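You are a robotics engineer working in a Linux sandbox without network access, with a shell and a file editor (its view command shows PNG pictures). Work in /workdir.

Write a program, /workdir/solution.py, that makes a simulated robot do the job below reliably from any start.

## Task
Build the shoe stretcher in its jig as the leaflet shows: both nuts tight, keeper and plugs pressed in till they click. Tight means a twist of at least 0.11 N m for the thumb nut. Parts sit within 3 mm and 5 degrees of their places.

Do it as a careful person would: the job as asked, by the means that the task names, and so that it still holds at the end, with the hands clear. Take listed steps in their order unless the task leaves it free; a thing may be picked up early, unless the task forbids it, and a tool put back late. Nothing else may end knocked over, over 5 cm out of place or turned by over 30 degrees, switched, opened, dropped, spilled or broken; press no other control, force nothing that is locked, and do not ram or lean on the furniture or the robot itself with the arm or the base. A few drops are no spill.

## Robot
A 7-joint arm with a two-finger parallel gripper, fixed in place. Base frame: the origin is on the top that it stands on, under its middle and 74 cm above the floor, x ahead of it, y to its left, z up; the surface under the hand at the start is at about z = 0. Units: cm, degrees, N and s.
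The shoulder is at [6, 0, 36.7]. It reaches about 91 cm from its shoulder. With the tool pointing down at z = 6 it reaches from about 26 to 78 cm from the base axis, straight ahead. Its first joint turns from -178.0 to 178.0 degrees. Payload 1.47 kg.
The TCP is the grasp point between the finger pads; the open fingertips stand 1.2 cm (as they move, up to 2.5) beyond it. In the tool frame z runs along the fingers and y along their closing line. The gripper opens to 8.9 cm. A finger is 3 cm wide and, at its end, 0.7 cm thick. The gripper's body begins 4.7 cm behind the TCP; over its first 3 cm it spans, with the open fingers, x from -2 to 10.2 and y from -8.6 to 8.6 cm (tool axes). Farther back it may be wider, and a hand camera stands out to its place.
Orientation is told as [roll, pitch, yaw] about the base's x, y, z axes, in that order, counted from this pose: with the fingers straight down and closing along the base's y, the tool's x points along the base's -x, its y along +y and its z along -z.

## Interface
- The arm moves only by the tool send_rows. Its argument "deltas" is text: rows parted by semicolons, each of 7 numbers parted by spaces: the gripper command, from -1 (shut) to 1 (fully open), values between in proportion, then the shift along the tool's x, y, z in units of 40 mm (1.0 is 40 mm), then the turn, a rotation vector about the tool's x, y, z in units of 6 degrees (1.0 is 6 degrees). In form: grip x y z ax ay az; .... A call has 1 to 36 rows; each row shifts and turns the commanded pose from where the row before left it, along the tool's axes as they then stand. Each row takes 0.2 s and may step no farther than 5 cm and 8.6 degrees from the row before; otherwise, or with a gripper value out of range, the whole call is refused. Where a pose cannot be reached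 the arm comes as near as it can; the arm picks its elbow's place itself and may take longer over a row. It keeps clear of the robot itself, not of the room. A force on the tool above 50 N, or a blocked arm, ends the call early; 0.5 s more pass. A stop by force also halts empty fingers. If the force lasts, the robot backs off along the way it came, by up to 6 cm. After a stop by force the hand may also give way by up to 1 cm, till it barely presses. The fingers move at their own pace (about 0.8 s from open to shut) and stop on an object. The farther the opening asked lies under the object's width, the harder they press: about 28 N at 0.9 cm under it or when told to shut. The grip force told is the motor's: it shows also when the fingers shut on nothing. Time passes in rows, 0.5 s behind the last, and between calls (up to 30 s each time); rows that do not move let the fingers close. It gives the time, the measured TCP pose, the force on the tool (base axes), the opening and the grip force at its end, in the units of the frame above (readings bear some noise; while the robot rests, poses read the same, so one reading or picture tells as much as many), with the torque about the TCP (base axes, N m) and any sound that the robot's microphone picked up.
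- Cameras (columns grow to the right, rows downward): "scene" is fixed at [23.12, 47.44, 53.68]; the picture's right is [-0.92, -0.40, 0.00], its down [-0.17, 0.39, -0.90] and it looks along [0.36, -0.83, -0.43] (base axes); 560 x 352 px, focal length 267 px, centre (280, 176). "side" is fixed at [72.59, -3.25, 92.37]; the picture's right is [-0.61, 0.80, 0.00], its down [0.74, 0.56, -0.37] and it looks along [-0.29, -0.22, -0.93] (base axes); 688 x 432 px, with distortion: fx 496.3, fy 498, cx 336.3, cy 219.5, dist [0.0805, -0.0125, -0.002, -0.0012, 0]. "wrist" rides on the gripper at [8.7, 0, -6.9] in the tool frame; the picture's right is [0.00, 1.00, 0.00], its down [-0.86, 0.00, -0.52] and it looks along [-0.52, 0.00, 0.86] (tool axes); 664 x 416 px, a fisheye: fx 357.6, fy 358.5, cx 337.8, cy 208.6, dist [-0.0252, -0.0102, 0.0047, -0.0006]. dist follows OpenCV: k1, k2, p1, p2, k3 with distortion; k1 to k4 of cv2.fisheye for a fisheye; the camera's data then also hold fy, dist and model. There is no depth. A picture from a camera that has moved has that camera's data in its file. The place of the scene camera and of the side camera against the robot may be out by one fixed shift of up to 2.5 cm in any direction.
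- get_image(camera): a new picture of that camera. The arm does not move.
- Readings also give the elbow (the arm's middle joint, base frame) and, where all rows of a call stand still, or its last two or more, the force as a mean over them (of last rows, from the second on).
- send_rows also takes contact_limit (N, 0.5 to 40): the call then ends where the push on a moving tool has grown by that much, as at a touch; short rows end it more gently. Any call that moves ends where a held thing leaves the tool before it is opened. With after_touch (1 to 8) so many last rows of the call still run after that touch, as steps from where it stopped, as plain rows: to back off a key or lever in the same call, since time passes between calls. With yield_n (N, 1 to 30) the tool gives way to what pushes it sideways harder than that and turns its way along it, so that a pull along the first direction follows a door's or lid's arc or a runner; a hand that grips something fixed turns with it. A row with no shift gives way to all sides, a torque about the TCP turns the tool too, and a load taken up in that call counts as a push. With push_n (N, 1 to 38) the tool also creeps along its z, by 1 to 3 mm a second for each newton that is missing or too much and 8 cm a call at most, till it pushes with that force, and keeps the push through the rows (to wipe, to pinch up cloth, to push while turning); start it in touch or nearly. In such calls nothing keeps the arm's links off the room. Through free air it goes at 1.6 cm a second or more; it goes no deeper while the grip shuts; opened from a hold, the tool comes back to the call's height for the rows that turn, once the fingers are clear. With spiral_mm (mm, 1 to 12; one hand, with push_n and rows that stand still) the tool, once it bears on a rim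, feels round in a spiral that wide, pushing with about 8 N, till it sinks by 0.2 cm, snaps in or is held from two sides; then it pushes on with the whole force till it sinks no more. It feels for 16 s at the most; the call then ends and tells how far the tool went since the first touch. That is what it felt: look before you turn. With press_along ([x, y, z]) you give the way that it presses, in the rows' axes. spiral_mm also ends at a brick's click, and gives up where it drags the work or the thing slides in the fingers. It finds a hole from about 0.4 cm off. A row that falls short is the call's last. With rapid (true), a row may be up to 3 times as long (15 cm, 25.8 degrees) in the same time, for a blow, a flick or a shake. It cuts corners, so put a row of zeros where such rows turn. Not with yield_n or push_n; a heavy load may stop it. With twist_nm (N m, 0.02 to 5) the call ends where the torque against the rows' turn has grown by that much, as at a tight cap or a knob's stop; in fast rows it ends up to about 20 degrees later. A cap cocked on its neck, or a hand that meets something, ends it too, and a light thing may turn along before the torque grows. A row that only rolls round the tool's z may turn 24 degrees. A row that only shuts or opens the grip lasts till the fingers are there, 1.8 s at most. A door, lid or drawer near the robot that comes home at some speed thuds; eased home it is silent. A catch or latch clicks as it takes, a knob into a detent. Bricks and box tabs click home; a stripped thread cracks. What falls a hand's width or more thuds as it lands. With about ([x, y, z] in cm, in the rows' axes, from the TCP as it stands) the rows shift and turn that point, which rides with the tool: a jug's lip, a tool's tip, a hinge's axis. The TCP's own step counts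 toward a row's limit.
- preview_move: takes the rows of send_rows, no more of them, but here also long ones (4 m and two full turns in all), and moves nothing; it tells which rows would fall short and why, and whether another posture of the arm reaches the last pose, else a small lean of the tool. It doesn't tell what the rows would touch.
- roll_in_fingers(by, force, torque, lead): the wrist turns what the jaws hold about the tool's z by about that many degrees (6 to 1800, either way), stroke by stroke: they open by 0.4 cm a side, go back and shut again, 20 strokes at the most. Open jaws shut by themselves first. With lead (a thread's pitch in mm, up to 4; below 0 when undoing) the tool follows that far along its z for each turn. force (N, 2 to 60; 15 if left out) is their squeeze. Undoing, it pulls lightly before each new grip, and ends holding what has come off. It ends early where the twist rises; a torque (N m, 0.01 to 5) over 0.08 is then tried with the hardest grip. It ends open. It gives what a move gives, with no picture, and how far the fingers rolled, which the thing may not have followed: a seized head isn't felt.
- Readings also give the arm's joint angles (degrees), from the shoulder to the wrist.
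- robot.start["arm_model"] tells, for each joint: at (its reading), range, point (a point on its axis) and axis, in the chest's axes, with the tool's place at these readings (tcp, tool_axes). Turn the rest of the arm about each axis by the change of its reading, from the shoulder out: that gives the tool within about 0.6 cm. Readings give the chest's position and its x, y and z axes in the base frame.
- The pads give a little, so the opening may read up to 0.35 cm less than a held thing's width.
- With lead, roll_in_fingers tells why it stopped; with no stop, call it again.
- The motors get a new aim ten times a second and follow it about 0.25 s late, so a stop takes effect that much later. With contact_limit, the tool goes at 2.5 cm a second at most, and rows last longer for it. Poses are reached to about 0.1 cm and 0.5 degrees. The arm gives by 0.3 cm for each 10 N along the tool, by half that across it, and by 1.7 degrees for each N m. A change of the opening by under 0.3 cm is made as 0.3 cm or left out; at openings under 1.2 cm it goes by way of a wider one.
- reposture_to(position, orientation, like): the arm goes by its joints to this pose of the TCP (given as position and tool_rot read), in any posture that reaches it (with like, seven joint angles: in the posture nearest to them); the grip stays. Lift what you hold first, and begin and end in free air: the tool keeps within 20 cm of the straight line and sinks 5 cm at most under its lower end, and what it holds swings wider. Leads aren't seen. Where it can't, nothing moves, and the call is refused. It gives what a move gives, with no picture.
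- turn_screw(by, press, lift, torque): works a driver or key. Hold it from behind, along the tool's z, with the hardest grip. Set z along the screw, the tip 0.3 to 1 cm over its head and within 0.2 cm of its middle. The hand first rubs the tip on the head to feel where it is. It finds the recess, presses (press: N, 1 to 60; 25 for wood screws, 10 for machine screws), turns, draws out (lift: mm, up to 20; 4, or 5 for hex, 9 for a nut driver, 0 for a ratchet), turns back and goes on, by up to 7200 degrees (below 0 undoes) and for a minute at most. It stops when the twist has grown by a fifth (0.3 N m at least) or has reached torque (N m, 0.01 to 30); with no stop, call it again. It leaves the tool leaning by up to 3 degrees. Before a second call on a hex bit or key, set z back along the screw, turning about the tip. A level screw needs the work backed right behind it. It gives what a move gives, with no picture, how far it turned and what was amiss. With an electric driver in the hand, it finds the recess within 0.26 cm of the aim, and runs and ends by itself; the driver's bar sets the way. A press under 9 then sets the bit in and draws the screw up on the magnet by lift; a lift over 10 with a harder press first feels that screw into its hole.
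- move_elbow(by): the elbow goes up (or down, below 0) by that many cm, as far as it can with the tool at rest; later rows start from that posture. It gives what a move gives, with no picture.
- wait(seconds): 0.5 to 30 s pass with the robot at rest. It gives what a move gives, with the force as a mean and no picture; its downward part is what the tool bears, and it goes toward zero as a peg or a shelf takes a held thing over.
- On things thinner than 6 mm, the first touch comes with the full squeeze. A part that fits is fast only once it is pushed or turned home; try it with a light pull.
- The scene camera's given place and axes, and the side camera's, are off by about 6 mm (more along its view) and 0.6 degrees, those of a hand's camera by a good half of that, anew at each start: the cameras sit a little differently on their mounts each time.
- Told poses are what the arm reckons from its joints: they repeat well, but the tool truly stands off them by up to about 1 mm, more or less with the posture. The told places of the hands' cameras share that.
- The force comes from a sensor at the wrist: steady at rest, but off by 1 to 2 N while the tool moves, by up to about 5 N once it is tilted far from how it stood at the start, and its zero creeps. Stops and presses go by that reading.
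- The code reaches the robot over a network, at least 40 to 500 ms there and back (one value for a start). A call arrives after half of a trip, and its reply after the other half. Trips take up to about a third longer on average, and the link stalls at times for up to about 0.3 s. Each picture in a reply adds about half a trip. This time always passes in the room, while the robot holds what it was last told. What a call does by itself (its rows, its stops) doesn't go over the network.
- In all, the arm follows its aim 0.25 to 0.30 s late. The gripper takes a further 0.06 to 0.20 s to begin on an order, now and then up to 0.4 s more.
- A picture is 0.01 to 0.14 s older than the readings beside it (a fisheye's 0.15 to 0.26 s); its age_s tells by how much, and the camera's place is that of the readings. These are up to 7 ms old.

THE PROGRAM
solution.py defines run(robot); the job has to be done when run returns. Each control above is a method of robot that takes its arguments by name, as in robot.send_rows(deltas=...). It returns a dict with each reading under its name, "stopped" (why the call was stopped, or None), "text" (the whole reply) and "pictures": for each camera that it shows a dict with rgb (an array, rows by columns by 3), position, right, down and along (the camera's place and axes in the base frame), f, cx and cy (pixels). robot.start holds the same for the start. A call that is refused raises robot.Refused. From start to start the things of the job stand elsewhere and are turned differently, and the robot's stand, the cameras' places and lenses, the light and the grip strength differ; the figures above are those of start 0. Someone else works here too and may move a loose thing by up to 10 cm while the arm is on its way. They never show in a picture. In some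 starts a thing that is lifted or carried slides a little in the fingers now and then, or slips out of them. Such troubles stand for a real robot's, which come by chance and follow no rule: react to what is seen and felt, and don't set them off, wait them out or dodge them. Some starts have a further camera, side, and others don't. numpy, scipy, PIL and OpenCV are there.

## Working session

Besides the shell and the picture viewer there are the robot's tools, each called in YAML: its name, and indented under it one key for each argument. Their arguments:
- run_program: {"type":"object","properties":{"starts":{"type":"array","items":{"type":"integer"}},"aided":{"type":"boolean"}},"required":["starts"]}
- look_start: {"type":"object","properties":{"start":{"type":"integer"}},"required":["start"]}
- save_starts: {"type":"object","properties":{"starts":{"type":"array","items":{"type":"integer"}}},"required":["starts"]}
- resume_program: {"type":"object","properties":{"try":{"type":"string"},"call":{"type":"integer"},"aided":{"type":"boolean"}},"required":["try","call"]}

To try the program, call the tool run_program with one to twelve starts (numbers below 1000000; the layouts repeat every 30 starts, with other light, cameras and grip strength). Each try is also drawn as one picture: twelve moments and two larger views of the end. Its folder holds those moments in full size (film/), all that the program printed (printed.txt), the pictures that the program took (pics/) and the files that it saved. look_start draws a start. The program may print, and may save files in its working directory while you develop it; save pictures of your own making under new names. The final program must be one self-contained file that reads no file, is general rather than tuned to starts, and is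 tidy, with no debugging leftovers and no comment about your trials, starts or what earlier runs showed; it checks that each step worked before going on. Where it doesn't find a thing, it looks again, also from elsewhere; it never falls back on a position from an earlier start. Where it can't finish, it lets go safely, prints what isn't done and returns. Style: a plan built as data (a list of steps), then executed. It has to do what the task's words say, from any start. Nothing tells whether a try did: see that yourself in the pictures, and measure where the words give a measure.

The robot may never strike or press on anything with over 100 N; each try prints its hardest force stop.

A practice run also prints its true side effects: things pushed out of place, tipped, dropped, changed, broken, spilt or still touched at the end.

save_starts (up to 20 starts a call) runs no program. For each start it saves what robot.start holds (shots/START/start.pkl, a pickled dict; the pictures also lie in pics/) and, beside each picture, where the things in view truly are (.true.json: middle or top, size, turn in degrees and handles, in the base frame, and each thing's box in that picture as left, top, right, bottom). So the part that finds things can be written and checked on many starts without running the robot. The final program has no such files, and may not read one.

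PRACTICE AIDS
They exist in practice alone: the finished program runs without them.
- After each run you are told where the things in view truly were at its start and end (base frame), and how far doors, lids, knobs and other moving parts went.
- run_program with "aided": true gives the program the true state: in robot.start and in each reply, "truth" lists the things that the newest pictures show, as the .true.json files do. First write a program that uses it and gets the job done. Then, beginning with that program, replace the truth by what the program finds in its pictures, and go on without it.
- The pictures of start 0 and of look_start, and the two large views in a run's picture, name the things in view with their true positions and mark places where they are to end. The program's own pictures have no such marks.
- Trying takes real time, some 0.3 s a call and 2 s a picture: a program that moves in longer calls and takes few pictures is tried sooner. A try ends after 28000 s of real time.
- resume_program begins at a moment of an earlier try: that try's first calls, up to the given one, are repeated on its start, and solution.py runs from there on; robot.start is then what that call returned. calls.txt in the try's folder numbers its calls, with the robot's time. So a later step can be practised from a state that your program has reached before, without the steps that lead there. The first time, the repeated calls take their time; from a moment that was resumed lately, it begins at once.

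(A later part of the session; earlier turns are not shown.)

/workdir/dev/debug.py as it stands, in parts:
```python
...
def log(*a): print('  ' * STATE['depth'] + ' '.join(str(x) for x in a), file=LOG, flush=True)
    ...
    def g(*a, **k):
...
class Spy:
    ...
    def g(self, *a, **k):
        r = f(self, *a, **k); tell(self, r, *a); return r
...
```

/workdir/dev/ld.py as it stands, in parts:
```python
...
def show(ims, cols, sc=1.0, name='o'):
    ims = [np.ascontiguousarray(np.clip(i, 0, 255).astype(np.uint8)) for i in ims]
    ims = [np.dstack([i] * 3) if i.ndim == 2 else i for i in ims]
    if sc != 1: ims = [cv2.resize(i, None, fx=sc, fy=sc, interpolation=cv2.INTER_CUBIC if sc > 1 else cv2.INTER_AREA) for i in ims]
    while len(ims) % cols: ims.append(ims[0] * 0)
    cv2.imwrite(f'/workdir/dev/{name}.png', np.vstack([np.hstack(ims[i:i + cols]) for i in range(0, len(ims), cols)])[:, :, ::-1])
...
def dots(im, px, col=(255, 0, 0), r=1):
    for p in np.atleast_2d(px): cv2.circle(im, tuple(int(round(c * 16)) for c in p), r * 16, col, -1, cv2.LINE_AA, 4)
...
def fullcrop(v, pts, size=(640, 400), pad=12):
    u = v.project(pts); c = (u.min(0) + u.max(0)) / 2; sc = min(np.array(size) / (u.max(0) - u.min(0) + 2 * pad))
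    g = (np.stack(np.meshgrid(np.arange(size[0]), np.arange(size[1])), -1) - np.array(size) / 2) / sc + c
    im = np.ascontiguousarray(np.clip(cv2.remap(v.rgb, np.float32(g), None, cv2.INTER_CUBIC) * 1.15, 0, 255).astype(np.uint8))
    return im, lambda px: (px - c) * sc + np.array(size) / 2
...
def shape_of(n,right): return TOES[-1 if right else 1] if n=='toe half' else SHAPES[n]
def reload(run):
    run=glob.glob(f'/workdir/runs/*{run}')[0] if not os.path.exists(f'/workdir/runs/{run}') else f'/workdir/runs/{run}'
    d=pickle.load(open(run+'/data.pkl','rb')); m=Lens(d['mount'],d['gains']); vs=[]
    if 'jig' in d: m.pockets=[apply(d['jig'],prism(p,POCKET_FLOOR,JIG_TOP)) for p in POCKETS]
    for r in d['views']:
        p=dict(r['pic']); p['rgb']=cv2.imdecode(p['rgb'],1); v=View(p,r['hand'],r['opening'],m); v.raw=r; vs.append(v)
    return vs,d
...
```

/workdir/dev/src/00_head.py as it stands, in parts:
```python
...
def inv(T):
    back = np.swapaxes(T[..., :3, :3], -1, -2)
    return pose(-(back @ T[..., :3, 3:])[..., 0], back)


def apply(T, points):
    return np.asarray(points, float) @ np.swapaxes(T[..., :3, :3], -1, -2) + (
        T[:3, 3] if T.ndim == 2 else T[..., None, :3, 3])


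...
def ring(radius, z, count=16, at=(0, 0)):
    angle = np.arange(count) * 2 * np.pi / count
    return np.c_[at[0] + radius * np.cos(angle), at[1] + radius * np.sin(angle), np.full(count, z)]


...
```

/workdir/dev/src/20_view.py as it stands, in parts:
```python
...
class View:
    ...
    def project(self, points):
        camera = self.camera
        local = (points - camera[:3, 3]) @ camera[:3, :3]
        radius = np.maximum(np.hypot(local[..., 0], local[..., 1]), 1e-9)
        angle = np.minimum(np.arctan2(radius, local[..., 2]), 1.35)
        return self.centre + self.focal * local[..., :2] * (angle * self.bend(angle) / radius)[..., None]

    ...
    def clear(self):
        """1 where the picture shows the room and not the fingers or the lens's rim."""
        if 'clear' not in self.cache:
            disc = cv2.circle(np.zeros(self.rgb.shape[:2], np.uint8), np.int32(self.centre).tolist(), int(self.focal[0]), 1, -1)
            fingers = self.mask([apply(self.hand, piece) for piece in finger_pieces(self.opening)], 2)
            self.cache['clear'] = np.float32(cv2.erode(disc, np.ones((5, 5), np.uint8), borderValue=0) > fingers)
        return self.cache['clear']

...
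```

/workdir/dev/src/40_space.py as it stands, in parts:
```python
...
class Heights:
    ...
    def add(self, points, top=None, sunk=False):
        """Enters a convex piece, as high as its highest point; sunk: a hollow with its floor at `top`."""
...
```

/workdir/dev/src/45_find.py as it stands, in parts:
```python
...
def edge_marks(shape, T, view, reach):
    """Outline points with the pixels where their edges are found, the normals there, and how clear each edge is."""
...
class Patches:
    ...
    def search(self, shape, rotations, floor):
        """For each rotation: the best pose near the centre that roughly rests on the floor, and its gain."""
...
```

```bash
cd /workdir; dev/lg 017_start4 '> do' 1000 190 | grep -v 'notice_small\|choose_grasp None\|contact_limit\|> take\|> inspect' | sed 's/^ *//' | head -150
```

```text
> do  left toe half [call 13, t 27]
< inspect True <spindle [ 7.6  -7.59  2.29] y-126.3 t4.8 s0.67> TRUE spreader spindle d[-0.01 -0.01 -0.01] dyaw -0.3 tilt 5
> put_aside  <spindle [ 7.6  -7.59  2.29] y-126.3 t4.8 s0.67> [call 17, t 46]
< choose_grasp <grasp c0.11 w1.0 open 2.4/2.4 lean 5/10 q[ 23.  21.  -0. 155. -17.   9. -14.]>
fit spindle (v8) moved [ 0.04 -0.01 -0.  ] [ 0.   -0.    0.15] agreed 0.84 -> [ 7.63 -7.61  2.28] y-126.2 t4.8 T spreader spindle d[ 0.03 -0.02 -0.02] dyaw -0.1 tilt 5
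> set_down    2.40 [call 24, t 61]
touch False [-0.07  0.04  0.06]
< inspect True <toe half [-32.31   4.96  -0.  ] y64.2 t0.0 s6.14> TRUE toe half d[-0.03 -0.07 -0.05] dyaw 0.2 tilt 0
< choose_grasp <grasp c2.37 w3.6 open 5.0/5.0 lean 20/20 q[101.  25.   0. 142.  23.  31.  15.]>
fit toe half (v11) moved [-0.07 -0.03  0.02] [ 0.01 -0.    0.03] agreed 0.64 -> [-32.38   4.93   0.01] y64.2 t0.0 T toe half d[-0.09 -0.11 -0.04] dyaw 0.3 tilt 0
> insert  left toe half [call 40, t 95]
fit toe half (v12) moved [-0.03  0.01  0.08] [-0.05 -0.32  0.09] agreed 0.68 -> [6.82 2.64 3.24] y-0.1 t0.1 
fit toe half (v12) moved [-0.07  0.01  0.04] [-0.05 -0.8   0.08] agreed 0.70 -> [6.8  2.63 3.2 ] y-0.1 t0.6 
in hand  TRUE toe half d[-0.09  0.02  0.19] dyaw -0.0 tilt 4
jig moved [-0.02 -0.  ] -0.06
touch True [ 0.04 -0.03  0.61]
#46 send_rows {'push_n': 8, 'spiral_mm': 3.5} z 4.68 F[-0.1, -0.2, 0.4] M[0.01, -0.03, 0.04] w3.60 stopped in row 15: it sank and bears again, or is held from two sides {'the tool went s
spiral [-0.14 -0.09 -0.02]
> check  left toe half [call 48, t 119]
fit toe half (v13, v14) moved [-0.05 -0.03  0.12] [-0.71 -0.19 -0.21] agreed 0.83 -> [6.71 2.65 1.32] y-0.2 t0.7 T toe half d[-0.02 -0.05  0.07] dyaw -0.2 tilt 0
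> do  right toe half [call 53, t 129]
< inspect True <toe half [-22.73  12.1    0.01] y84.1 t0.0 s5.92> TRUE toe half d[-0.05 -0.11 -0.04] dyaw 0.0 tilt 0
< choose_grasp <grasp c3.11 w3.6 open 5.0/3.9 lean 10/10 q[ 89.  29.   0. 135.   2.  26.   3.]>
fit toe half (v17) moved [0.01 0.03 0.01] [-0.04 -0.   -0.05] agreed 0.65 -> [-22.72  12.13   0.01] y84.0 t0.1 T toe half d[-0.03 -0.08 -0.04] dyaw -0.0 tilt 0
> insert  right toe half [call 64, t 152]
fit toe half (v18) moved [-0.01 -0.01  0.02] [ 0.01 -0.08 -0.02] agreed 0.59 -> [ 6.77 -2.76  3.17] y0.0 t0.2 
fit toe half (v18) moved [ 0.2  -0.02  0.28] [0.02 2.24 0.02] agreed 0.64 -> [ 6.92 -2.76  3.41] y0.0 t2.2 
in hand  TRUE toe half d[0.04 0.01 0.02] dyaw -0.0 tilt 0
jig moved [-0.04 -0.02] 0.09
touch True [-0.08  0.01  0.28]
> check  right toe half [call 71, t 164]
fit toe half (v19, v20) moved [-0.05  0.04  0.07] [-0.13 -0.14 -0.06] agreed 0.84 -> [ 6.7  -2.67  1.27] y-0.1 t0.2 T toe half d[-0.07  0.    0.02] dyaw -0.0 tilt 0
> do  heel block [call 76, t 174]
< inspect True <heel block [29.93 -3.57 -0.  ] y-104.9 t0.0 s6.22> TRUE heel block d[-0.03 -0.08 -0.03] dyaw 0.2 tilt 0
< choose_grasp <grasp c2.05 w5.4 open 6.8/6.8 lean 10/10 q[ 20.  43.   0. 109.  21.  23. 105.]>
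fit heel block (v23) moved [0.15 0.15 0.03] [-0.03  0.02  0.03] agreed 0.99 -> [30.08 -3.42  0.02] y-104.8 t0.0 T heel block d[ 0.12  0.07 -0.  ] dyaw 0.2 tilt 0
> insert  heel block [call 87, t 196]
fit heel block (v24) moved [ 0.06 -0.01 -0.11] [-0.    0.12 -0.01] agreed 1.00 -> [-12.77  -0.03   3.22] y-0.0 t0.5 
fit heel block (v24) moved [ 0.   -0.01 -0.09] [-0.01  2.04 -0.02] agreed 1.00 -> [-12.9   -0.02   3.25] y-0.0 t2.4 
in hand  TRUE heel block d[-0.21  0.03 -0.11] dyaw 0.0 tilt 1
jig moved [-0.07  0.05] -0.01
touch True [0.   0.02 0.16]
> check  heel block [call 94, t 208]
fit heel block (v25, v26) moved [ 0.03 -0.01 -0.09] [0.07 0.01 0.22] agreed 1.00 -> [-12.75  -0.01   1.11] y0.2 t0.1 T heel block d[-0.08 -0.11 -0.12] dyaw 0.3 tilt 0
> do  spindle [call 99, t 218]
#101 reposture_to  z 15.22 F[0.1, 0.5, -0.5] M[-0.06, 0.02, -0.01] w8.89  
#104 reposture_to  z 15.17 F[-0.4, -0.3, -0.4] M[0.03, -0.05, 0.01] w8.89  
< inspect True <spindle [ 11.76 -20.14   1.53] y-150.2 t0.7 s0.71> TRUE spreader spindle d[-0.06 -0.03  0.03] dyaw -0.2 tilt 0
< choose_grasp <grasp c2.11 w1.0 open 2.4/2.4 lean 0/1 q[  3.  21.   0. 160.  -1.  -1. 155.]>
fit spindle (v29) moved [0.07 0.1  0.  ] [-0.02  0.02  0.05] agreed 0.80 -> [ 11.83 -20.04   1.53] y-150.2 t0.7 T spreader spindle d[0.01 0.07 0.03] dyaw -0.1 tilt 0
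> insert  spindle [call 113, t 253]
fit spindle (v30) moved [ 0.02 -0.   -0.07] [-0.02  0.21 -0.13] agreed 0.84 -> [-9.44  0.01  8.95] y-0.2 t0.3 
fit spindle (v30) moved [ 0.03 -0.01 -0.21] [-0.03 -0.64 -0.11] agreed 0.87 -> [-9.43  0.01  8.8 ] y-0.2 t0.6 
in hand  TRUE spreader spindle d[-0.07  0.01  0.05] dyaw -0.1 tilt 1
fit toe half (v30) moved [-0.09  0.04  0.  ] [-0.   -0.   -0.03] agreed 1.00 -> [6.73 2.66 1.2 ] y-0.3 t0.0 T toe half d[-0.11 -0.04 -0.05] dyaw -0.3 tilt 0
fit toe half (v30) moved [-0.04  0.02 -0.  ] [-0.   -0.   -0.01] agreed 1.00 -> [ 6.74 -2.7   1.2 ] y-0.0 t0.0 T toe half d[-0.09  0.01 -0.05] dyaw -0.0 tilt 0
fit heel block (v30) moved [0. 0. 0.] [0. 0. 0.] agreed 0.00 -> [-12.75  -0.01   1.2 ] y0.2 t0.0 T heel block d[-0.08 -0.11 -0.03] dyaw 0.3 tilt 0
touch True [ 0.07 -0.01  1.03]
#119 send_rows {'push_n': 8, 'spiral_mm': 3.5} z 6.11 F[1.2, -0.3, -3.0] M[-0.02, -0.13, -0.04] w0.97 stopped in row 15: it sank and bears again, or is held from two sides {'the tool wen
spiral [-0.2  -0.07 -0.06]
> check  spindle [call 121, t 276]
fit toe half (v31, v32) moved [-0.02 -0.1   0.09] [0.   0.   0.05] agreed 0.99 -> [6.71 2.55 1.29] y-0.3 t0.0 T toe half d[-0.13 -0.04  0.04] dyaw -0.2 tilt 0
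fit toe half (v31, v32) moved [ 0.04 -0.13  0.07] [ 0.   -0.   -0.05] agreed 1.00 -> [ 6.78 -2.83  1.27] y-0.1 t0.0 T toe half d[-0.06 -0.02  0.02] dyaw -0.1 tilt 0
fit heel block (v31, v32) moved [-0.01 -0.07 -0.  ] [ 0.   -0.    0.17] agreed 0.99 -> [-12.76  -0.08   1.2 ] y0.4 t0.0 T heel block d[ 0.01 -0.08 -0.03] dyaw -0.6 tilt 0
fit spindle (v31, v32) moved [-0.09  0.07 -0.02] [-0.09 -0.08  0.42] agreed 0.67 -> [-9.68 -0.02  4.56] y0.2 t0.1 T spreader spindle d[-0.01 -0.03 -0.04] dyaw 0.3 tilt 0
> do  keeper [call 126, t 289]
< inspect True <keeper [ 2.22 13.46  0.78] y162.4 t0.1 s0.91> TRUE brass keeper d[-0.02 -0.04 -0.1 ] dyaw -179.5 tilt 0
< choose_grasp <grasp c2.68 w1.8 open 3.2/3.2 lean 0/0 q[ 57.  31.   0. 130.   0.  19. -16.]>
fit keeper (v35) moved [-0.    0.04 -0.01] [ 0.02 -0.   -0.04] agreed 0.82 -> [ 2.22 13.49  0.77] y162.4 t0.0 T brass keeper d[-0.02  0.   -0.11] dyaw -179.6 tilt 0
> insert  keeper [call 137, t 311]
fit keeper (v36) moved [ 0.    0.01 -0.01] [0.46 0.02 0.  ] agreed 0.92 -> [-11.89  -0.1    7.48] y-179.5 t0.8 
fit keeper (v36) moved [-0.    0.06  0.04] [0.91 0.03 0.01] agreed 0.93 -> [-11.89  -0.04   7.53] y-179.5 t1.2 
in hand  TRUE brass keeper d[-0.02 -0.01 -0.1 ] dyaw -179.5 tilt 1
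fit heel block (v36) moved [-0.04  0.03 -0.01] [-0.   -0.    0.02] agreed 1.00 -> [-12.8   -0.05   1.19] y0.4 t0.0 T heel block d[-0.03 -0.05 -0.03] dyaw -0.6 tilt 0
touch True [0.05 0.01 0.3 ]
#145 send_rows {} z 8.33 F[-1.7, -1.2, 20.1] M[-0.1, 0.07, -0.03] w1.80  {'heard': 'snap'}
pushed 21 N clicked True over floor 0.10
> check  keeper [call 148, t 329]
fit heel block (v37, v38) moved [0. 0. 0.] [0. 0. 0.] agreed 0.00 -> [-12.8   -0.05   1.2 ] y0.4 t0.0 T heel block d[-0.13  0.05 -0.03] dyaw 0.4 tilt 0
fit keeper (v37, v38) moved [ 0.08 -0.09 -0.09] [-0.65 -6.65 -0.35] agreed 0.84 -> [-11.68  -0.14   4.84] y-179.9 t6.7 T brass keeper d[-0.   -0.04 -0.15] dyaw -179.9 tilt 0
> do  toe link [call 153, t 338]
< inspect True <toe link [16.88 14.79  1.78] y2.8 t0.6 s0.91> TRUE toe link d[-0.06  0.    0.08] dyaw -0.1 tilt 0
< choose_grasp <grasp c0.07 w1.8 open 3.2/3.2 lean 1/0 q[ 45.  44.   0. 106.   0.  30. -48.]>
fit toe link (v41) moved [-0.03  0.08 -0.01] [ 0.01  0.   -0.03] agreed 0.94 -> [16.85 14.87  1.77] y2.8 t0.6 T toe link d[-0.1   0.09  0.07] dyaw -0.2 tilt 0
> insert  toe link [call 164, t 362]
fit toe link (v42) moved [ 0.    0.01 -0.02] [ 0.89  0.02 -0.01] agreed 0.45 -> [12.28 -0.15  7.09] y1.0 t0.9 
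fit toe link (v42) moved [-0.    0.14 -0.15] [-3.42 -0.06 -0.01] agreed 0.36 -> [12.27 -0.04  6.96] y1.0 t3.4 
in hand  TRUE toe link d[-0.06  0.06  0.09] dyaw -0.0 tilt 1
fit toe half (v42) moved [0.11 0.02 0.03] [0.   0.   0.17] agreed 0.82 -> [6.82 2.58 1.23] y-0.1 t0.0 T toe half d[-0.02 -0.01 -0.02] dyaw -0.1 tilt 0
fit toe half (v42) moved [-0.   -0.01  0.  ] [ 0.   -0.   -0.01] agreed 1.00 -> [ 6.77 -2.84  1.2 ] y-0.1 t0.0 T toe half d[-0.06 -0.03 -0.05] dyaw -0.1 tilt 0
touch True [0.01 0.04 0.56]
> check  toe link [call 171, t 373]
#174 reposture_to  z 14.35 F[0.2, -0.4, 0.0] M[0.08, 0.03, 0.01] w8.89  
fit toe half (v43, v44) moved [-0.02 -0.04  0.07] [ 0.   -0.    0.08] agreed 1.00 -> [6.8  2.54 1.27] y-0.0 t0.0 T toe half d[-0.04 -0.05  0.02] dyaw 0.0 tilt 0
fit toe half (v43, v44) moved [-0.03  0.02  0.07] [-0.   -0.   -0.07] agreed 1.00 -> [ 6.75 -2.82  1.27] y-0.2 t0.0 T toe half d[-0.09 -0.01  0.02] dyaw -0.1 tilt 0
fit toe link (v43, v44) moved [ 0.04 -0.06  0.02] [ 0.66 -2.31 -0.25] agreed 0.51 -> [12.37 -0.2   4.  ] y-0.9 t2.4 T toe link d[-0.07  0.01  0.  ] dyaw 0.1 tilt 0
> do  left nut [call 177, t 382]
< inspect True <thumb nut [13.22 14.54  0.78] y5.3 t0.1 s0.98> TRUE thumb nut d[-0.02  0.06 -0.02] dyaw -142.7 tilt 0
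< choose_grasp <grasp c0.05 w1.7 open 3.1/3.1 lean 0/0 q[ 47.  41.   0. 112.   0.  27. -33.]>
fit thumb nut (v47) moved [-0.01 -0.01 -0.  ] [-0.  0.  0.] agreed 0.98 -> [13.21 14.53  0.78] y5.3 t0.1 T thumb nut d[-0.04  0.05 -0.02] dyaw -142.7 tilt 0
> insert  left nut [call 189, t 411]
fit thumb nut (v48) moved [ 0.01 -0.01 -0.05] [ 1.21 -0.31 -0.  ] agreed 0.99 -> [12.36  1.99  7.05] y0.2 t1.3 
fit thumb nut (v48) moved [-0.03 -0.15 -0.2 ] [ 0.06 -0.01 -0.  ] agreed 0.98 -> [12.32  1.84  6.89] y0.2 t0.2 
in hand  TRUE thumb nut d[ 0.02 -0.   -0.05] dyaw -142.8 tilt 0
fit toe half (v48) moved [0.02 0.02 0.  ] [-0.    0.    0.01] agreed 1.00 -> [6.82 2.56 1.2 ] y0.0 t0.0 T toe half d[-0.02 -0.03 -0.05] dyaw 0.0 tilt 0
touch True [-0.01  0.03  0.67]
> screw  left nut <thumb nut [12.34  2.1   4.8 ] y0.3 t0.3 s0.98> [call 196, t 421]
#200 roll_in_fingers {'by': 720, 'torque': 0.18, 'lead': 0.75} z 7.29 F[0.1, -0.2, -0.1] M[0.05, 0.02, 0.01] w2.48  {'fingers rolled': 720.0, 'strokes': 5}
#202 roll_in_fingers {'by': 720, 'torque': 0.18, 'lead': 0.75} z 7.27 F[0.3, -0.1, -0.2] M[0.02, 0.06, 0.01] w2.48  {'fingers rolled': 720.0, 'strokes': 6}
#204 roll_in_fingers {'by': 720, 'torque': 0.18, 'lead': 0.75} z 7.11 F[0.2, -0.2, 0.2] M[0.04, 0.03, 0.01] w2.52  {'fingers rolled': 720.0, 'strokes': 6}
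#206 roll_in_fingers {'by': 720, 'torque': 0.18, 'lead': 0.75} z 7.09 F[-0.2, -0.2, 0.3] M[0.05, -0.03, 0.01] w2.52 the twist at the wrist rose to the torque asked for {'fingers rolled':
#208 roll_in_fingers {'by': 720, 'torque': 0.18, 'lead': 0.75} z 7.09 F[0.1, -0.5, 0.4] M[0.09, 0.02, 0.01] w2.52 the twist at the wrist rose to the torque asked for {'fingers rolled': 1
< screw True
> check  left nut [call 210, t 598]
#212 send_rows {} z 12.88 F[-0.2, -0.2, 0.1] M[0.04, -0.02, 0.0] w8.89  {'SHORT': 'row 23 (row 23: joint 5, 7 at its end (1 is at the shoulder); short by 0.1 cm and 7.0 degrees)'}
#215 reposture_to  z 18.79 F[0.4, -0.2, 0.0] M[0.05, 0.07, -0.01] w8.89  
fit toe half (v49, v50) moved [-0.01 -0.    0.05] [-0.   -0.   -0.01] agreed 0.99 -> [6.81 2.56 1.25] y-0.0 t0.0 T toe half d[-0.03 -0.03  0.  ] dyaw 0.0 tilt 0
fit thumb nut (v49, v50) moved [-0.01  0.03 -0.07] [ 4.11 -5.18  2.75] agreed 0.76 -> [12.39  2.12  4.32] y2.8 t6.6 T thumb nut d[-0.09 -0.   -0.09] dyaw -129.1 tilt 0
> do  right nut [call 219, t 626]
< inspect True <thumb nut [28.32  2.54  0.  ] y7.9 t0.1 s0.96> TRUE thumb nut d[-0.02  0.06  0.  ] dyaw -165.1 tilt 0
< choose_grasp <grasp c0.08 w1.7 open 3.1/3.1 lean 0/0 q[ 28.  48.   0.  99.   0.  32. -10.]>
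fit thumb nut (v53) moved [ 0.07  0.   -0.01] [ 0.    0.   -0.01] agreed 0.90 -> [28.39  2.54 -0.01] y7.8 t0.1 T thumb nut d[ 0.05  0.06 -0.01] dyaw -165.1 tilt 0
> insert  right nut [call 231, t 654]
fit thumb nut (v54) moved [-0.01 -0.01 -0.03] [ 0.22 -0.22 -0.  ] agreed 0.95 -> [12.36 -2.41  7.11] y15.0 t0.4 
fit thumb nut (v54) moved [-0.19 -0.19 -0.51] [ 17.42 -17.41  -0.13] agreed 0.66 -> [12.32 -2.44  6.68] y12.5 t24.6 
in hand  TRUE thumb nut d[ 0.03 -0.    0.01] dyaw -164.9 tilt 1
fit toe half (v54) moved [0. 0. 0.] [0. 0. 0.] agreed 0.00 -> [ 6.75 -2.82  1.2 ] y-0.2 t0.0 T toe half d[-0.09 -0.01 -0.05] dyaw -0.1 tilt 0
touch True [0.04 0.03 0.7 ]
> screw  right nut <thumb nut [12.34 -2.3   4.83] y14.9 t0.1 s0.96> [call 238, t 665]
#242 roll_in_fingers {'by': 720, 'torque': 0.18, 'lead': 0.75} z 7.31 F[0.6, -0.5, 0.5] M[0.1, 0.1, 0.0] w2.48  {'fingers rolled': 720.0, 'strokes': 5}
#244 roll_in_fingers {'by': 720, 'torque': 0.18, 'lead': 0.75} z 7.21 F[0.4, -0.6, 0.3] M[0.11, 0.06, 0.02] w2.48  {'fingers rolled': 720.0, 'strokes': 5}
#246 roll_in_fingers {'by': 720, 'torque': 0.18, 'lead': 0.75} z 7.20 F[0.1, -0.6, 0.2] M[0.11, 0.01, 0.01] w2.48  {'fingers rolled': 720.0, 'strokes': 5}
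#248 roll_in_fingers {'by': 720, 'torque': 0.18, 'lead': 0.75} z 7.05 F[0.3, -0.3, -0.2] M[0.05, 0.05, 0.0] w2.52 the twist at the wrist rose to the torque asked for {'fingers rolled': 1
#250 roll_in_fingers {'by': 720, 'torque': 0.18, 'lead': 0.75} z 7.04 F[0.6, -0.2, 0.3] M[0.05, 0.07, 0.01] w2.52 the twist at the wrist rose to the torque asked for {'fingers rolled': 1
< screw True
> check  right nut [call 252, t 847]
fit toe half (v55, v56) moved [0.03 0.06 0.05] [-0.    0.   -0.36] agreed 1.00 -> [ 6.77 -2.76  1.25] y-0.5 t0.0 T toe half d[-0.06 -0.05  0.  ] dyaw 0.5 tilt 0
fit thumb nut (v55, v56) moved [-0.01  0.01 -0.09] [-2.91 -2.1   1.63] agreed 0.76 -> [12.33 -2.33  4.29] y16.6 t3.6 T thumb nut d[-0.12  0.01 -0.11] dyaw -152.3 tilt 0
> do  left instep plug [call 257, t 855]
< inspect True <plug [19.59  2.17  0.  ] y-3.6 t0.1 s0.78> TRUE bunion plug d[-0.05 -0.01  0.  ] dyaw -133.6 tilt 0
< choose_grasp <grasp c0.55 w1.9 open 3.3/3.3 lean 0/0 q[  32.   37.    0.  120.    0.   23. -129.]>
fit plug (v59) moved [ 0.02  0.08 -0.  ] [ 0. -0.  0.] agreed 0.89 -> [19.6   2.25 -0.  ] y-3.6 t0.1 T bunion plug d[-0.03  0.07 -0.  ] dyaw -133.6 tilt 0
> insert  left instep plug [call 268, t 878]
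fit plug (v60) moved [-0.05  0.   -0.05] [0.   0.66 0.  ] agreed 0.97 -> [3.66 2.08 6.9 ] y14.9 t0.5 
fit plug (v60) moved [-0.05  0.01 -0.05] [0.   1.43 0.  ] agreed 0.97 -> [3.64 2.08 6.9 ] y14.9 t1.2 
in hand  TRUE bunion plug d[-0.06 -0.01 -0.1 ] dyaw -134.1 tilt 0
fit toe half (v60) moved [0.02 0.07 0.01] [-0.    0.   -0.03] agreed 1.00 -> [6.82 2.63 1.21] y-0.0 t0.0 T toe half d[-0.11  0.03 -0.04] dyaw 0.0 tilt 0
touch True [-0.   -0.02  0.9 ]
#279 send_rows {} z 8.08 F[4.5, 8.1, 8.3] M[0.3, -0.16, 0.0] w1.84  {'heard': 'snap'}
pushed 8 N clicked True over floor 0.08
```

```bash
cd /workdir; cat > dev/sm <<'EOF'
#!/usr/bin/env python
# sm RUN... : one line per attempt at a step
import sys, glob, re
for run in sys.argv[1:]:
    for d in sorted(glob.glob('/workdir/runs/*%s' % run) or glob.glob('/workdir/runs/%s*' % run)):
        print('==', d.split('/')[-1]); out = []; last = ''; g = ''; seen = set(); chk = ''
        def flush():
            global chk
            if out: print(' '.join(out + [chk])[:420])
            out.clear(); seen.clear(); chk = ''
        for l in open(d + '/log.txt'):
            s = l.strip(); nums = lambda t: [float(x) for x in re.findall(r'-?\d+\.?\d*(?:e-?\d+)?', t)]
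            if s.startswith('> do'): flush(); out.append(re.sub(r'> do +(.*) \[call (\d+).*', r'\1#\2:', s).replace(' half', '').replace(' plug', 'P').replace('left ', 'L').replace('right ', 'R'))
            elif s.startswith('< inspect False'): out.append('gone(%s)' % re.search(r'<([a-z ]+) \[', s).group(1).split()[-1])
            elif s.startswith('< choose_grasp <'): g = re.sub(r'.*c([\d.]+) .*lean (\S+) .*', r'c\1 l\2', s)
            elif s.startswith('> put_aside'): out.append('ASIDE(%s t%.0f)' % (re.search(r'<([a-z ]+) \[', s).group(1).split()[-1], float(re.search(r' t([\d.]+) s', s).group(1))))
            elif s.startswith('> insert'): out.append(g.split()[-1])
            elif s.startswith('in hand') and 'TRUE' in s:
                v = nums(s[s.index('d['):])
                if max(map(abs, v[:3])) > 0.17 or 2 < v[4] < 178: out.append('HAND%s t%d' % (v[:3], v[4]))
            elif s.startswith('touch'): out.append('T%.2f' % (nums(s)[-1] - 0.25) if 'True' in s else 'T-')
            elif s.startswith('spiral'): out.append('SP%s' % nums(s))
            elif s.startswith('pushed'): out.append('%dN%s' % (nums(s)[0], '*' if 'True' in s else ' noclick %.2f' % nums(s)[-1]))
            elif s.startswith('> press'): out.append('PRESS')
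            elif 'roll_in_fingers' in s: out.append('r%d%s' % (float((re.search(r"rolled': (-?[\d.]+)", s) or [0, 0])[1]), '!' if 'twist' in s else ''))
            elif s.startswith('> check'): last = 'check'
            elif s.startswith('fit') and last == 'check': v = nums(s[s.index('moved'):]); chk = '| chk %s a%.2f' % (v[:3], v[6])
            elif s.startswith('TROUBLE') and s not in seen: seen.add(s); out.append('!!' + s[8:70])
            elif 'passed its limit' in s: out.append('FORCE' + re.search(r'at (\d+) N', s).group(1) + s.split()[0])
            elif 'SHORT' in s: out.append('short' + s.split()[0])
            elif s.startswith(('end calls', 'Traceback')) or 'Error' in s: flush(); print(s[:200])
            if s.startswith(('> do', '> recover')): last = ''
        flush()
EOF
chmod +x dev/sm; dev/sm 017_start4 017_start5
```

```text
== 017_start4
Ltoe#13: ASIDE(spindle t5) T- l20/20 HAND[-0.09, 0.02, 0.19] t4 T0.36 SP[-0.14, -0.09, -0.02] | chk [-0.05, -0.03, 0.12] a0.83
Rtoe#53: l10/10 T0.03 | chk [-0.05, 0.04, 0.07] a0.84
heel block#76: l10/10 HAND[-0.21, 0.03, -0.11] t1 T-0.09 | chk [0.03, -0.01, -0.09] a1.00
spindle#99: l0/1 T0.78 SP[-0.2, -0.07, -0.06] | chk [-0.09, 0.07, -0.02] a0.67
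keeper#126: l0/0 T0.05 21N* | chk [0.08, -0.09, -0.09] a0.84
toe link#153: l1/0 T0.31 | chk [0.04, -0.06, 0.02] a0.51
Lnut#177: l0/0 T0.42 r720 r720 r720 r1! r1! | chk [-0.01, 0.03, -0.07] a0.76
Rnut#219: l0/0 T0.45 r720 r720 r720 r10! r1! | chk [-0.01, 0.01, -0.09] a0.76
LinstepP#257: l0/0 T0.65 8N* | chk [0.03, 0.02, -0.08] a0.94
RinstepP#288: l0/0 HAND[-0.18, -0.03, 0.06] t0 T0.98 SP[-0.39, -0.02, 0.78] 28N noclick -0.01 PRESS T- !!the right instep plug is not home | chk [-0.44, 0.56, 0.49] a0.05
RinstepP#338: l0/0 T0.83 SP[-0.19, -0.22, 0.49] 22N* | chk [0.01, -0.01, -0.09] a0.92
LfrontP#369: l0/0 T0.83 SP[-0.36, 0.01, 0.5] 43N noclick 0.21 PRESS T0.71 43N noclick 0.84 !!the left front plug is not home | chk [-0.21, -0.07, 0.36] a0.94
LfrontP#423: PRESS T0.60 22N* | chk [-0.08, -0.04, -0.04] a0.90
RfrontP#441: gone(plug) !!the hand does not come to its place 
RfrontP#453: !!the hand does not come to its place 
RfrontP#466: !!the hand does not come to its place 
RfrontP#478: !!the hand does not come to its place 
RfrontP#490: !!the hand does not come to its place 
RfrontP#502: !!the hand does not come to its place 
RfrontP#514: !!the hand does not come to its place 
end calls 528 views 94 clock 1420 cpu 42
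== 017_start5
Ltoe#13: ASIDE(plug t0) T- ASIDE(plug t0) T- l10/10 T0.05 | chk [0.02, -0.06, 0.09] a0.83
Rtoe#68: l20/20 HAND[-0.04, 0.24, 0.02] t0 T0.03 | chk [0.02, -0.16, 0.11] a0.84
heel block#92: l30/30 T0.01 | chk [0.11, 0.01, -0.01] a0.99
spindle#117: l10/10 T-0.03 | chk [0.07, -0.04, -0.05] a0.65
keeper#140: l20/20 T0.08 2N noclick -0.30 PRESS T0.31 23N* | chk [-0.01, 0.08, -0.09] a0.92
toe link#175: l0/0 T1.33 FORCE50#192 SP[-0.01, -0.02, 0.31] | chk [0.07, 0.0, 0.13] a0.60
Lnut#199: l0/0 T0.49 r720 r720 r720 r10! r1! | chk [0.03, 0.0, 0.04] a0.77
Rnut#237: l10/10 T1.09 SP[0.14, 0.09, 0.45] r720 r720 r682! r1! | chk [0.02, 0.01, -0.03] a0.76
LinstepP#274: l0/0 T0.70 8N* | chk [0.05, 0.03, 0.05] a0.93
RinstepP#304: l0/0 HAND[-0.18, 0.01, 0.04] t0 T0.89 SP[-0.25, -0.23, 0.03] 0N* | chk [-0.19, -0.1, 0.0] a0.87
LfrontP#330: l0/0 T0.83 SP[0.04, -0.78, 0.47] 44N noclick 0.39 PRESS T- !!the left front plug is not home | chk [-0.16, -0.02, 0.12] a0.00
LfrontP#378: l0/0 T0.77 SP[0.09, 0.74, 0.52] 43N noclick 0.23 PRESS T0.96 45N noclick 1.24 !!the left front plug is not home | chk [-0.15, 0.7, 0.4] a0.73
LfrontP#437: l41/10 HAND[0.04, -0.05, -0.06] t6 T1.77 SP[-0.06, -0.54, 0.58] FORCE56#462 -12N noclick -0.08 PRESS T0.87 45N noclick 1.16 !!the left front plug is not home | chk [0.0, 0.18, -0.14] a0.16
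LfrontP#495: gone(plug) gone(plug) gone(plug) gone(plug) gone(plug) !!the hand does not come to its place 
LfrontP#542: gone(plug) !!the hand does not come to its place 
LfrontP#564: !!the hand does not come to its place 
LfrontP#580: gone(plug) gone(plug) !!the hand does not come to its place 
end calls 608 views 130 clock 1726 cpu 56
```

```bash
cd /workdir; sed -n '/call 441/,/call 466/p' runs/017_start4/log.txt | cut -c1-250 | head -24; sed -n '/call 288/,/> check/p' runs/017_start4/log.txt | grep -v notice | cut -c1-330 | tail -26;  sed -n '/call 330/,/> check/p' runs/017_start5/log.txt | grep -v notice | cut -c1-330 | tail -18
```

```text
> do  right front plug [call 441, t 1253]
  > inspect  <plug [-49.7   -2.73   0.05] y-99.2 t51.0 s0.47> [call 441, t 1253]
  < inspect False <plug [-49.7   -2.73   0.05] y-99.2 t51.0 s0.47> TRUE heel block d[-37.05  -3.52  -2.82] dyaw -100.2 tilt 0
  view 87 q [  7. -25.   8. 152. -24.  29.  50.]
  #444 send_rows {} z 31.94 F[-0.3, -0.3, -0.5] M[0.03, -0.01, -0.02] w8.89  {'out of reach, approached as far as the arm can': "row 31 (row 31: the arm would meet the robot's body; short by 0.4 cm and 2.0 degrees)"}
  #445 send_rows {} z 31.90 F[-0.3, -0.1, -0.7] M[0.0, -0.01, -0.01] w8.89  {'out of reach, approached as far as the arm can': "row 1 (row 1: the arm would meet the robot's body; short by 2.0 cm and 0.0 degrees)"}
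  #447 send_rows {} z 31.90 F[-0.4, -0.1, -0.8] M[0.01, -0.01, -0.01] w8.89  {'out of reach, approached as far as the arm can': "row 1 (row 1: the arm would meet the robot's body; short by 1.1 cm and 6.0 degrees)"}
  #448 send_rows {} z 31.90 F[-0.3, -0.2, -0.7] M[0.01, -0.01, -0.01] w8.89  {'out of reach, approached as far as the arm can': "row 1 (row 1: the arm would meet the robot's body; short by 2.0 cm and 0.0 degrees)"}
  #450 send_rows {} z 31.90 F[-0.3, -0.2, -0.9] M[0.01, 0.0, -0.01] w8.89  {'out of reach, approached as far as the arm can': "row 1 (row 1: the arm would meet the robot's body; short by 1.1 cm and 6.0 degrees)"}
  #451 send_rows {} z 31.90 F[-0.4, -0.1, -0.8] M[0.0, -0.02, 0.0] w8.89  {'out of reach, approached as far as the arm can': "row 1 (row 1: the arm would meet the robot's body; short by 2.0 cm and 0.0 degrees)"}
  TROUBLE the hand does not come to its place
> recover  [call 452, t 1277]
  #453 send_rows {} z 31.90 F[-0.2, -0.2, -0.8] M[0.01, 0.01, -0.02] w8.89  {'out of reach, approached as far as the arm can': "row 1 (row 1: the arm would meet the robot's body; short by 1.8 cm and 0.0 degrees)"}
> do  right front plug [call 453, t 1278]
  #455 reposture_to  z 32.69 F[0.1, -0.5, 0.4] M[0.06, 0.02, 0.02] w8.89  
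  view 88 q [  5. -26.  -1. 153.  28.  28. -47.]
  #457 send_rows {} z 32.31 F[-0.5, -0.3, -0.3] M[0.05, -0.06, -0.02] w8.89  {'out of reach, approached as far as the arm can': "row 31 (row 31: the arm would meet the robot's body; short by 1.1 cm and 4.0 degrees)"}
  #458 send_rows {} z 34.38 F[-0.5, -0.4, -0.6] M[0.05, -0.03, -0.03] w8.89  {'out of reach, approached as far as the arm can': "row 2 (row 2: the arm would meet the robot's body; short by 2.0 cm and 0.0 degrees)"}
  #459 send_rows {} z 34.37 F[-0.1, -0.4, -0.8] M[0.05, 0.03, -0.03] w8.89  {'out of reach, approached as far as the arm can': "row 1 (row 1: the arm would meet the robot's body; short by 0.0 cm and 10.0 degrees)"}
  #460 send_rows {} z 34.35 F[0.1, -0.7, -0.7] M[0.08, 0.05, -0.06] w8.89  {'out of reach, approached as far as the arm can': "row 1 (row 1: the arm would meet the robot's body; short by 1.3 cm and 7.0 degrees)"}
  #461 send_rows {} z 34.36 F[0.0, -0.5, -0.8] M[0.05, 0.03, -0.05] w8.89  {'out of reach, approached as far as the arm can': "row 1 (row 1: the arm would meet the robot's body; short by 2.0 cm and 0.0 degrees)"}
  #462 send_rows {} z 34.35 F[0.0, -0.6, -0.9] M[0.06, 0.04, -0.05] w8.89  {'out of reach, approached as far as the arm can': "row 1 (row 1: the arm would meet the robot's body; short by 0.0 cm and 17.0 degrees)"}
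  #463 send_rows {} z 34.36 F[-0.1, -0.6, -0.7] M[0.07, 0.01, -0.05] w8.89  {'out of reach, approached as far as the arm can': "row 1 (row 1: the arm would meet the robot's body; short by 1.4 cm and 8.0 degrees)"}
  #464 send_rows {} z 34.35 F[0.1, -0.5, -0.6] M[0.06, 0.04, -0.05] w8.89  {'out of reach, approached as far as the arm can': "row 1 (row 1: the arm would meet the robot's body; short by 2.0 cm and 0.0 degrees)"}
> do  right instep plug [call 288, t 912]
  > inspect  <plug [12.12 18.48  0.75] y-5.4 t0.1 s0.87> [call 288, t 912]
    view 63 q [ 40.  34.  18. 118. -71.  32. -63.]
    view 64 q [ 25.  37.  18. 114.  31.  29.  72.]
  < inspect True <plug [12.03 18.45  0.78] y4.7 t0.1 s0.86> TRUE bunion plug d[-0.12 -0.04 -0.02] dyaw -147.3 tilt 0
  < choose_grasp <grasp c0.58 w1.9 open 3.3/3.3 lean 0/0 q[  51.   43.   -0.  107.   -0.   30. -119.]>
  > take  <plug [12.03 18.45  0.78] y4.7 t0.1 s0.86>  [call 293, t 927]
    view 65 q [ 15.  48.  40. 105. -44.  43. -91.]
    fit plug (v65) moved [-0.08  0.04 -0.01] [0. 0. 0.] agreed 0.86 -> [11.95 18.49  0.77] y4.7 t0.1 T bunion plug d[-0.2  -0.   -0.03] dyaw -147.3 tilt 0
    #299 send_rows {'contact_limit': 6} z 4.40 F[0.0, -0.2, 0.7] M[0.04, -0.01, 0.01] w3.28  
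  > insert  right instep plug [call 301, t 948]
    view 66 q [ -22.   14.   56.  153.  -31.   22. -102.]
    fit plug (v66) moved [-0.07  0.02 -0.11] [0.34 1.2  0.  ] agreed 0.96 -> [ 3.63 -2.23  6.86] y-0.9 t1.4 
    fit plug (v66) moved [ 0.04 -0.   -0.23] [0.43 1.52 0.  ] agreed 0.98 -> [ 3.73 -2.26  6.74] y-0.9 t1.7 
    in hand  TRUE bunion plug d[-0.18 -0.03  0.06] dyaw -155.9 tilt 0
    fit toe half (v66) moved [0.04 0.   0.01] [ 0.  0. -0.] agreed 1.00 -> [ 6.81 -2.76  1.21] y-0.5 t0.0 T toe half d[-0.02 -0.05 -0.04] dyaw 0.5 tilt 0
    #306 send_rows {'contact_limit': 3.0} z 9.22 F[-0.1, -0.4, 1.0] M[0.09, -0.02, 0.01] w1.80 stopped in row 4: TOUCH 
    touch True [ 0.07 -0.01  1.23]
    #307 send_rows {'push_n': 8, 'spiral_mm': 3.5} z 8.90 F[-5.4, 7.7, 8.5] M[0.37, 0.16, 0.05] w1.80  {'the tool went since the first touch': [-0.52, -0.02, -0.3]}
    spiral [-0.39 -0.02  0.78]
  pushed 28 N clicked False over floor -0.01
  > press  right instep plug <plug [ 3.19 -2.28  4.33] y-1.2 t0.6 s0.86> [call 318, t 995]
    #321 send_rows {'contact_limit': 3.0} z 8.50 F[0.4, -0.2, 0.6] M[0.05, 0.04, 0.01] w0.00  
    touch False [-0.07 -0.02 -0.08]
  < press False
  > check  right instep plug [call 322, t 1004]
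    fit plug (v74) moved [-0.01 -0.01 -0.  ] [-0.  0. -0.] agreed 0.89 -> [ 25.05 -14.32  -0.  ] y95.1 t0.0 T bunion plug d[-0.05 -0.05 -0.  ] dyaw 33.1 tilt 0
    #339 send_rows {'contact_limit': 6} z 3.55 F[0.2, 0.2, -0.5] M[-0.03, 0.03, 0.01] w3.28  
  > insert  left front plug [call 341, t 1049]
    view 75 q [-43.  11. -10. 153.   7.  16.  31.]
    fit plug (v75) moved [-0.02 -0.02 -0.03] [-0.42  0.01 -0.  ] agreed 0.86 -> [8.71 2.62 5.57] y90.1 t0.5 
    fit plug (v75) moved [-0.02  0.03 -0.08] [-0.35  0.01 -0.  ] agreed 0.86 -> [8.66 2.62 5.52] y90.1 t0.5 
    in hand  TRUE bunion plug d[-0.03  0.02 -0.03] dyaw 33.1 tilt 0
    fit toe half (v75) moved [-0.01 -0.06 -0.02] [ 0.   -0.   -0.01] agreed 1.00 -> [6.68 2.76 1.18] y-0.1 t0.0 T toe half d[ 0.01  0.14 -0.07] dyaw -0.1 tilt 0
    #346 send_rows {'contact_limit': 3.0} z 7.52 F[0.6, 0.9, -0.2] M[-0.02, 0.01, 0.01] w1.85 stopped in row 4: TOUCH 
    touch True [ 0.02 -0.02  1.08]
    #347 send_rows {'push_n': 8, 'spiral_mm': 3.5} z 7.07 F[-3.8, 4.0, 9.0] M[0.12, 0.18, 0.02] w1.85  {'the tool went since the first touch': [0.01, -0.62, -0.23]}
    spiral [ 0.04 -0.78  0.47]
  pushed 44 N clicked False over floor 0.39
  > press  left front plug <plug [9.5  2.76 3.33] y88.5 t0.4 s0.92> [call 360, t 1100]
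    #363 send_rows {'contact_limit': 3.0} z 7.18 F[0.4, 0.2, -0.5] M[-0.02, 0.05, 0.01] w0.00  
    touch False [ 0.12 -0.1   0.  ]
  < press False
  > check  left front plug [call 364, t 1110]
```

```bash
cd /workdir/dev; cat > hv.py <<'EOF'
from ld import *
ims=[]
for a in sys.argv[1:]:
    run,*idx=a.split(','); vs,d=reload(run)
    for i in map(int,idx):
        v=vs[i]; ev=[e for e in d['events'] if e['name']=='fit' and e['views']==[i]]
        e=ev[0]; sh=shape_of(e['shape'],e['right']); P=e['after']
        c=apply(P,sh.centre); pts=np.r_[apply(P,sh.points),c+ring(1.8,0,8),c-Z*4.2]
        im,to=fullcrop(v,pts,(400,400),8); im=np.uint8(255*(im/255.)**0.7)
        for p,col in sh.pieces: dots(im,to(v.project(apply(P,p))),(255,0,255),1)
        for m in edge_marks(sh,P,v,.15): dots(im,to(m[1][m[3]>.4]),(255,255,0),1)
        for e in ev[1:]:
            s=shape_of(e['shape'],e['right'])
            if s is not sh:
                for h in s.holes: dots(im,to(v.project(apply(e['after'],h+ring(.33,0,12)))),(0,255,255),1)
        t=min((t for t in v.raw['truth']),key=lambda t:np.linalg.norm(t['centre']-c)); dots(im,to(v.project(np.array(t['centre']))),(255,0,0),3)
        dots(im,to(v.project(apply(P,(sh.points.min(0)+sh.points.max(0))/2))),(0,255,0),2)
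        print(i,t, apply(inv(v.hand),t['centre']), apply(inv(v.hand)@P,(sh.points.min(0)+sh.points.max(0))/2))
        ims.append(im)
show(ims,min(3,len(ims)))
EOF
python hv.py 017_start4,60,66,65 017_start5,75
```

```text
Traceback (most recent call last):
  File "/workdir/dev/hv.py", line 8, in <module>
    c=apply(P,sh.centre); pts=np.r_[apply(P,sh.points),c+ring(1.8,0,8),c-Z*4.2]
                              ~~~~~^^^^^^^^^^^^^^^^^^^^^^^^^^^^^^^^^^^^^^^^^^^^
ValueError: all the input arrays must have same number of dimensions, but the array at index 0 has 2 dimension(s) and the array at index 2 has 1 dimension(s)
```

View /workdir/dev/o.png

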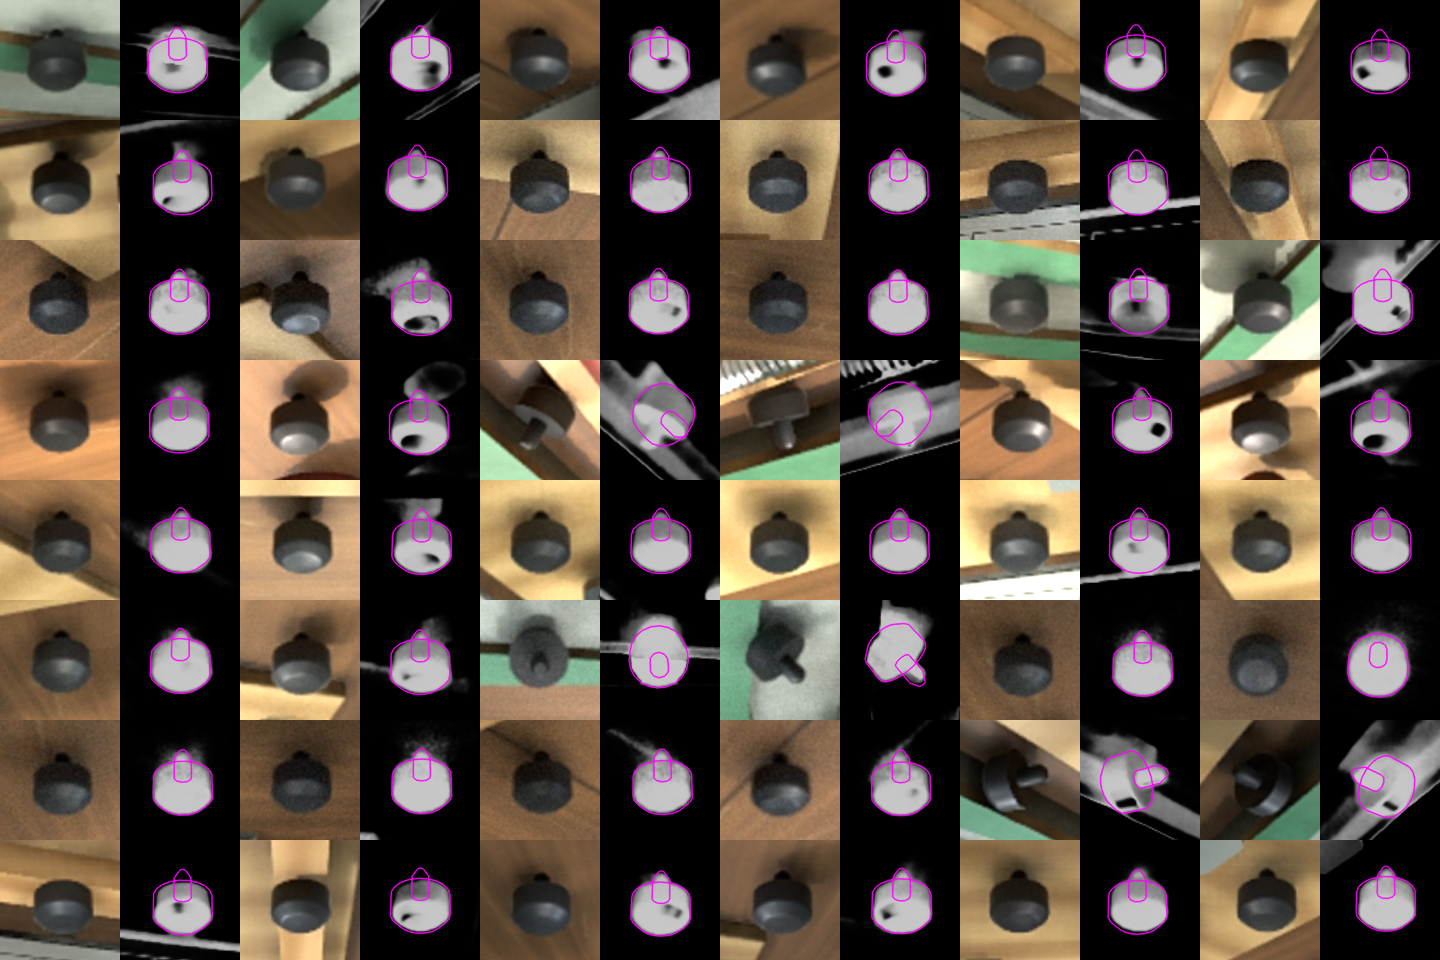

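```bash
cd /workdir/dev; sed -i 's/c-Z\*4.2\]/[c-Z*4.2]]/' hv.py; python hv.py 017_start4,60,66,65 017_start5,75 | cut -c1-330
```

```text
60 {'name': 'bunion plug', 'centre': [32.6, 26.6, 8.0], 'size': [1.9, 1.9, 2.0], 'yaw': 149.0, 'tilt': 0, 'foot_top_z': [7.0, 9.0]} [0.019 0.016 2.54 ] [0.084 0.005 2.635]
66 {'name': 'bunion plug', 'centre': [32.7, 22.3, 7.8], 'size': [1.9, 1.9, 2.0], 'yaw': 155.0, 'tilt': 0, 'foot_top_z': [6.8, 8.8]} [-0.049  0.081  2.8  ] [0.113 0.003 2.735]
65 {'name': 'bunion plug', 'centre': [41.0, 43.0, 1.8], 'size': [1.9, 1.9, 2.0], 'yaw': 152.0, 'tilt': 0, 'foot_top_z': [0.8, 2.8]} [-0.173  0.037  5.599] [ 0.018 -0.001  5.63 ]
75 {'name': 'bunion plug', 'centre': [27.0, -27.7, 6.6], 'size': [1.9, 1.9, 2.0], 'yaw': -33.0, 'tilt': 0, 'foot_top_z': [5.6, 7.6]} [-0.634 -0.012  2.569] [-0.65   0.018  2.596]
```

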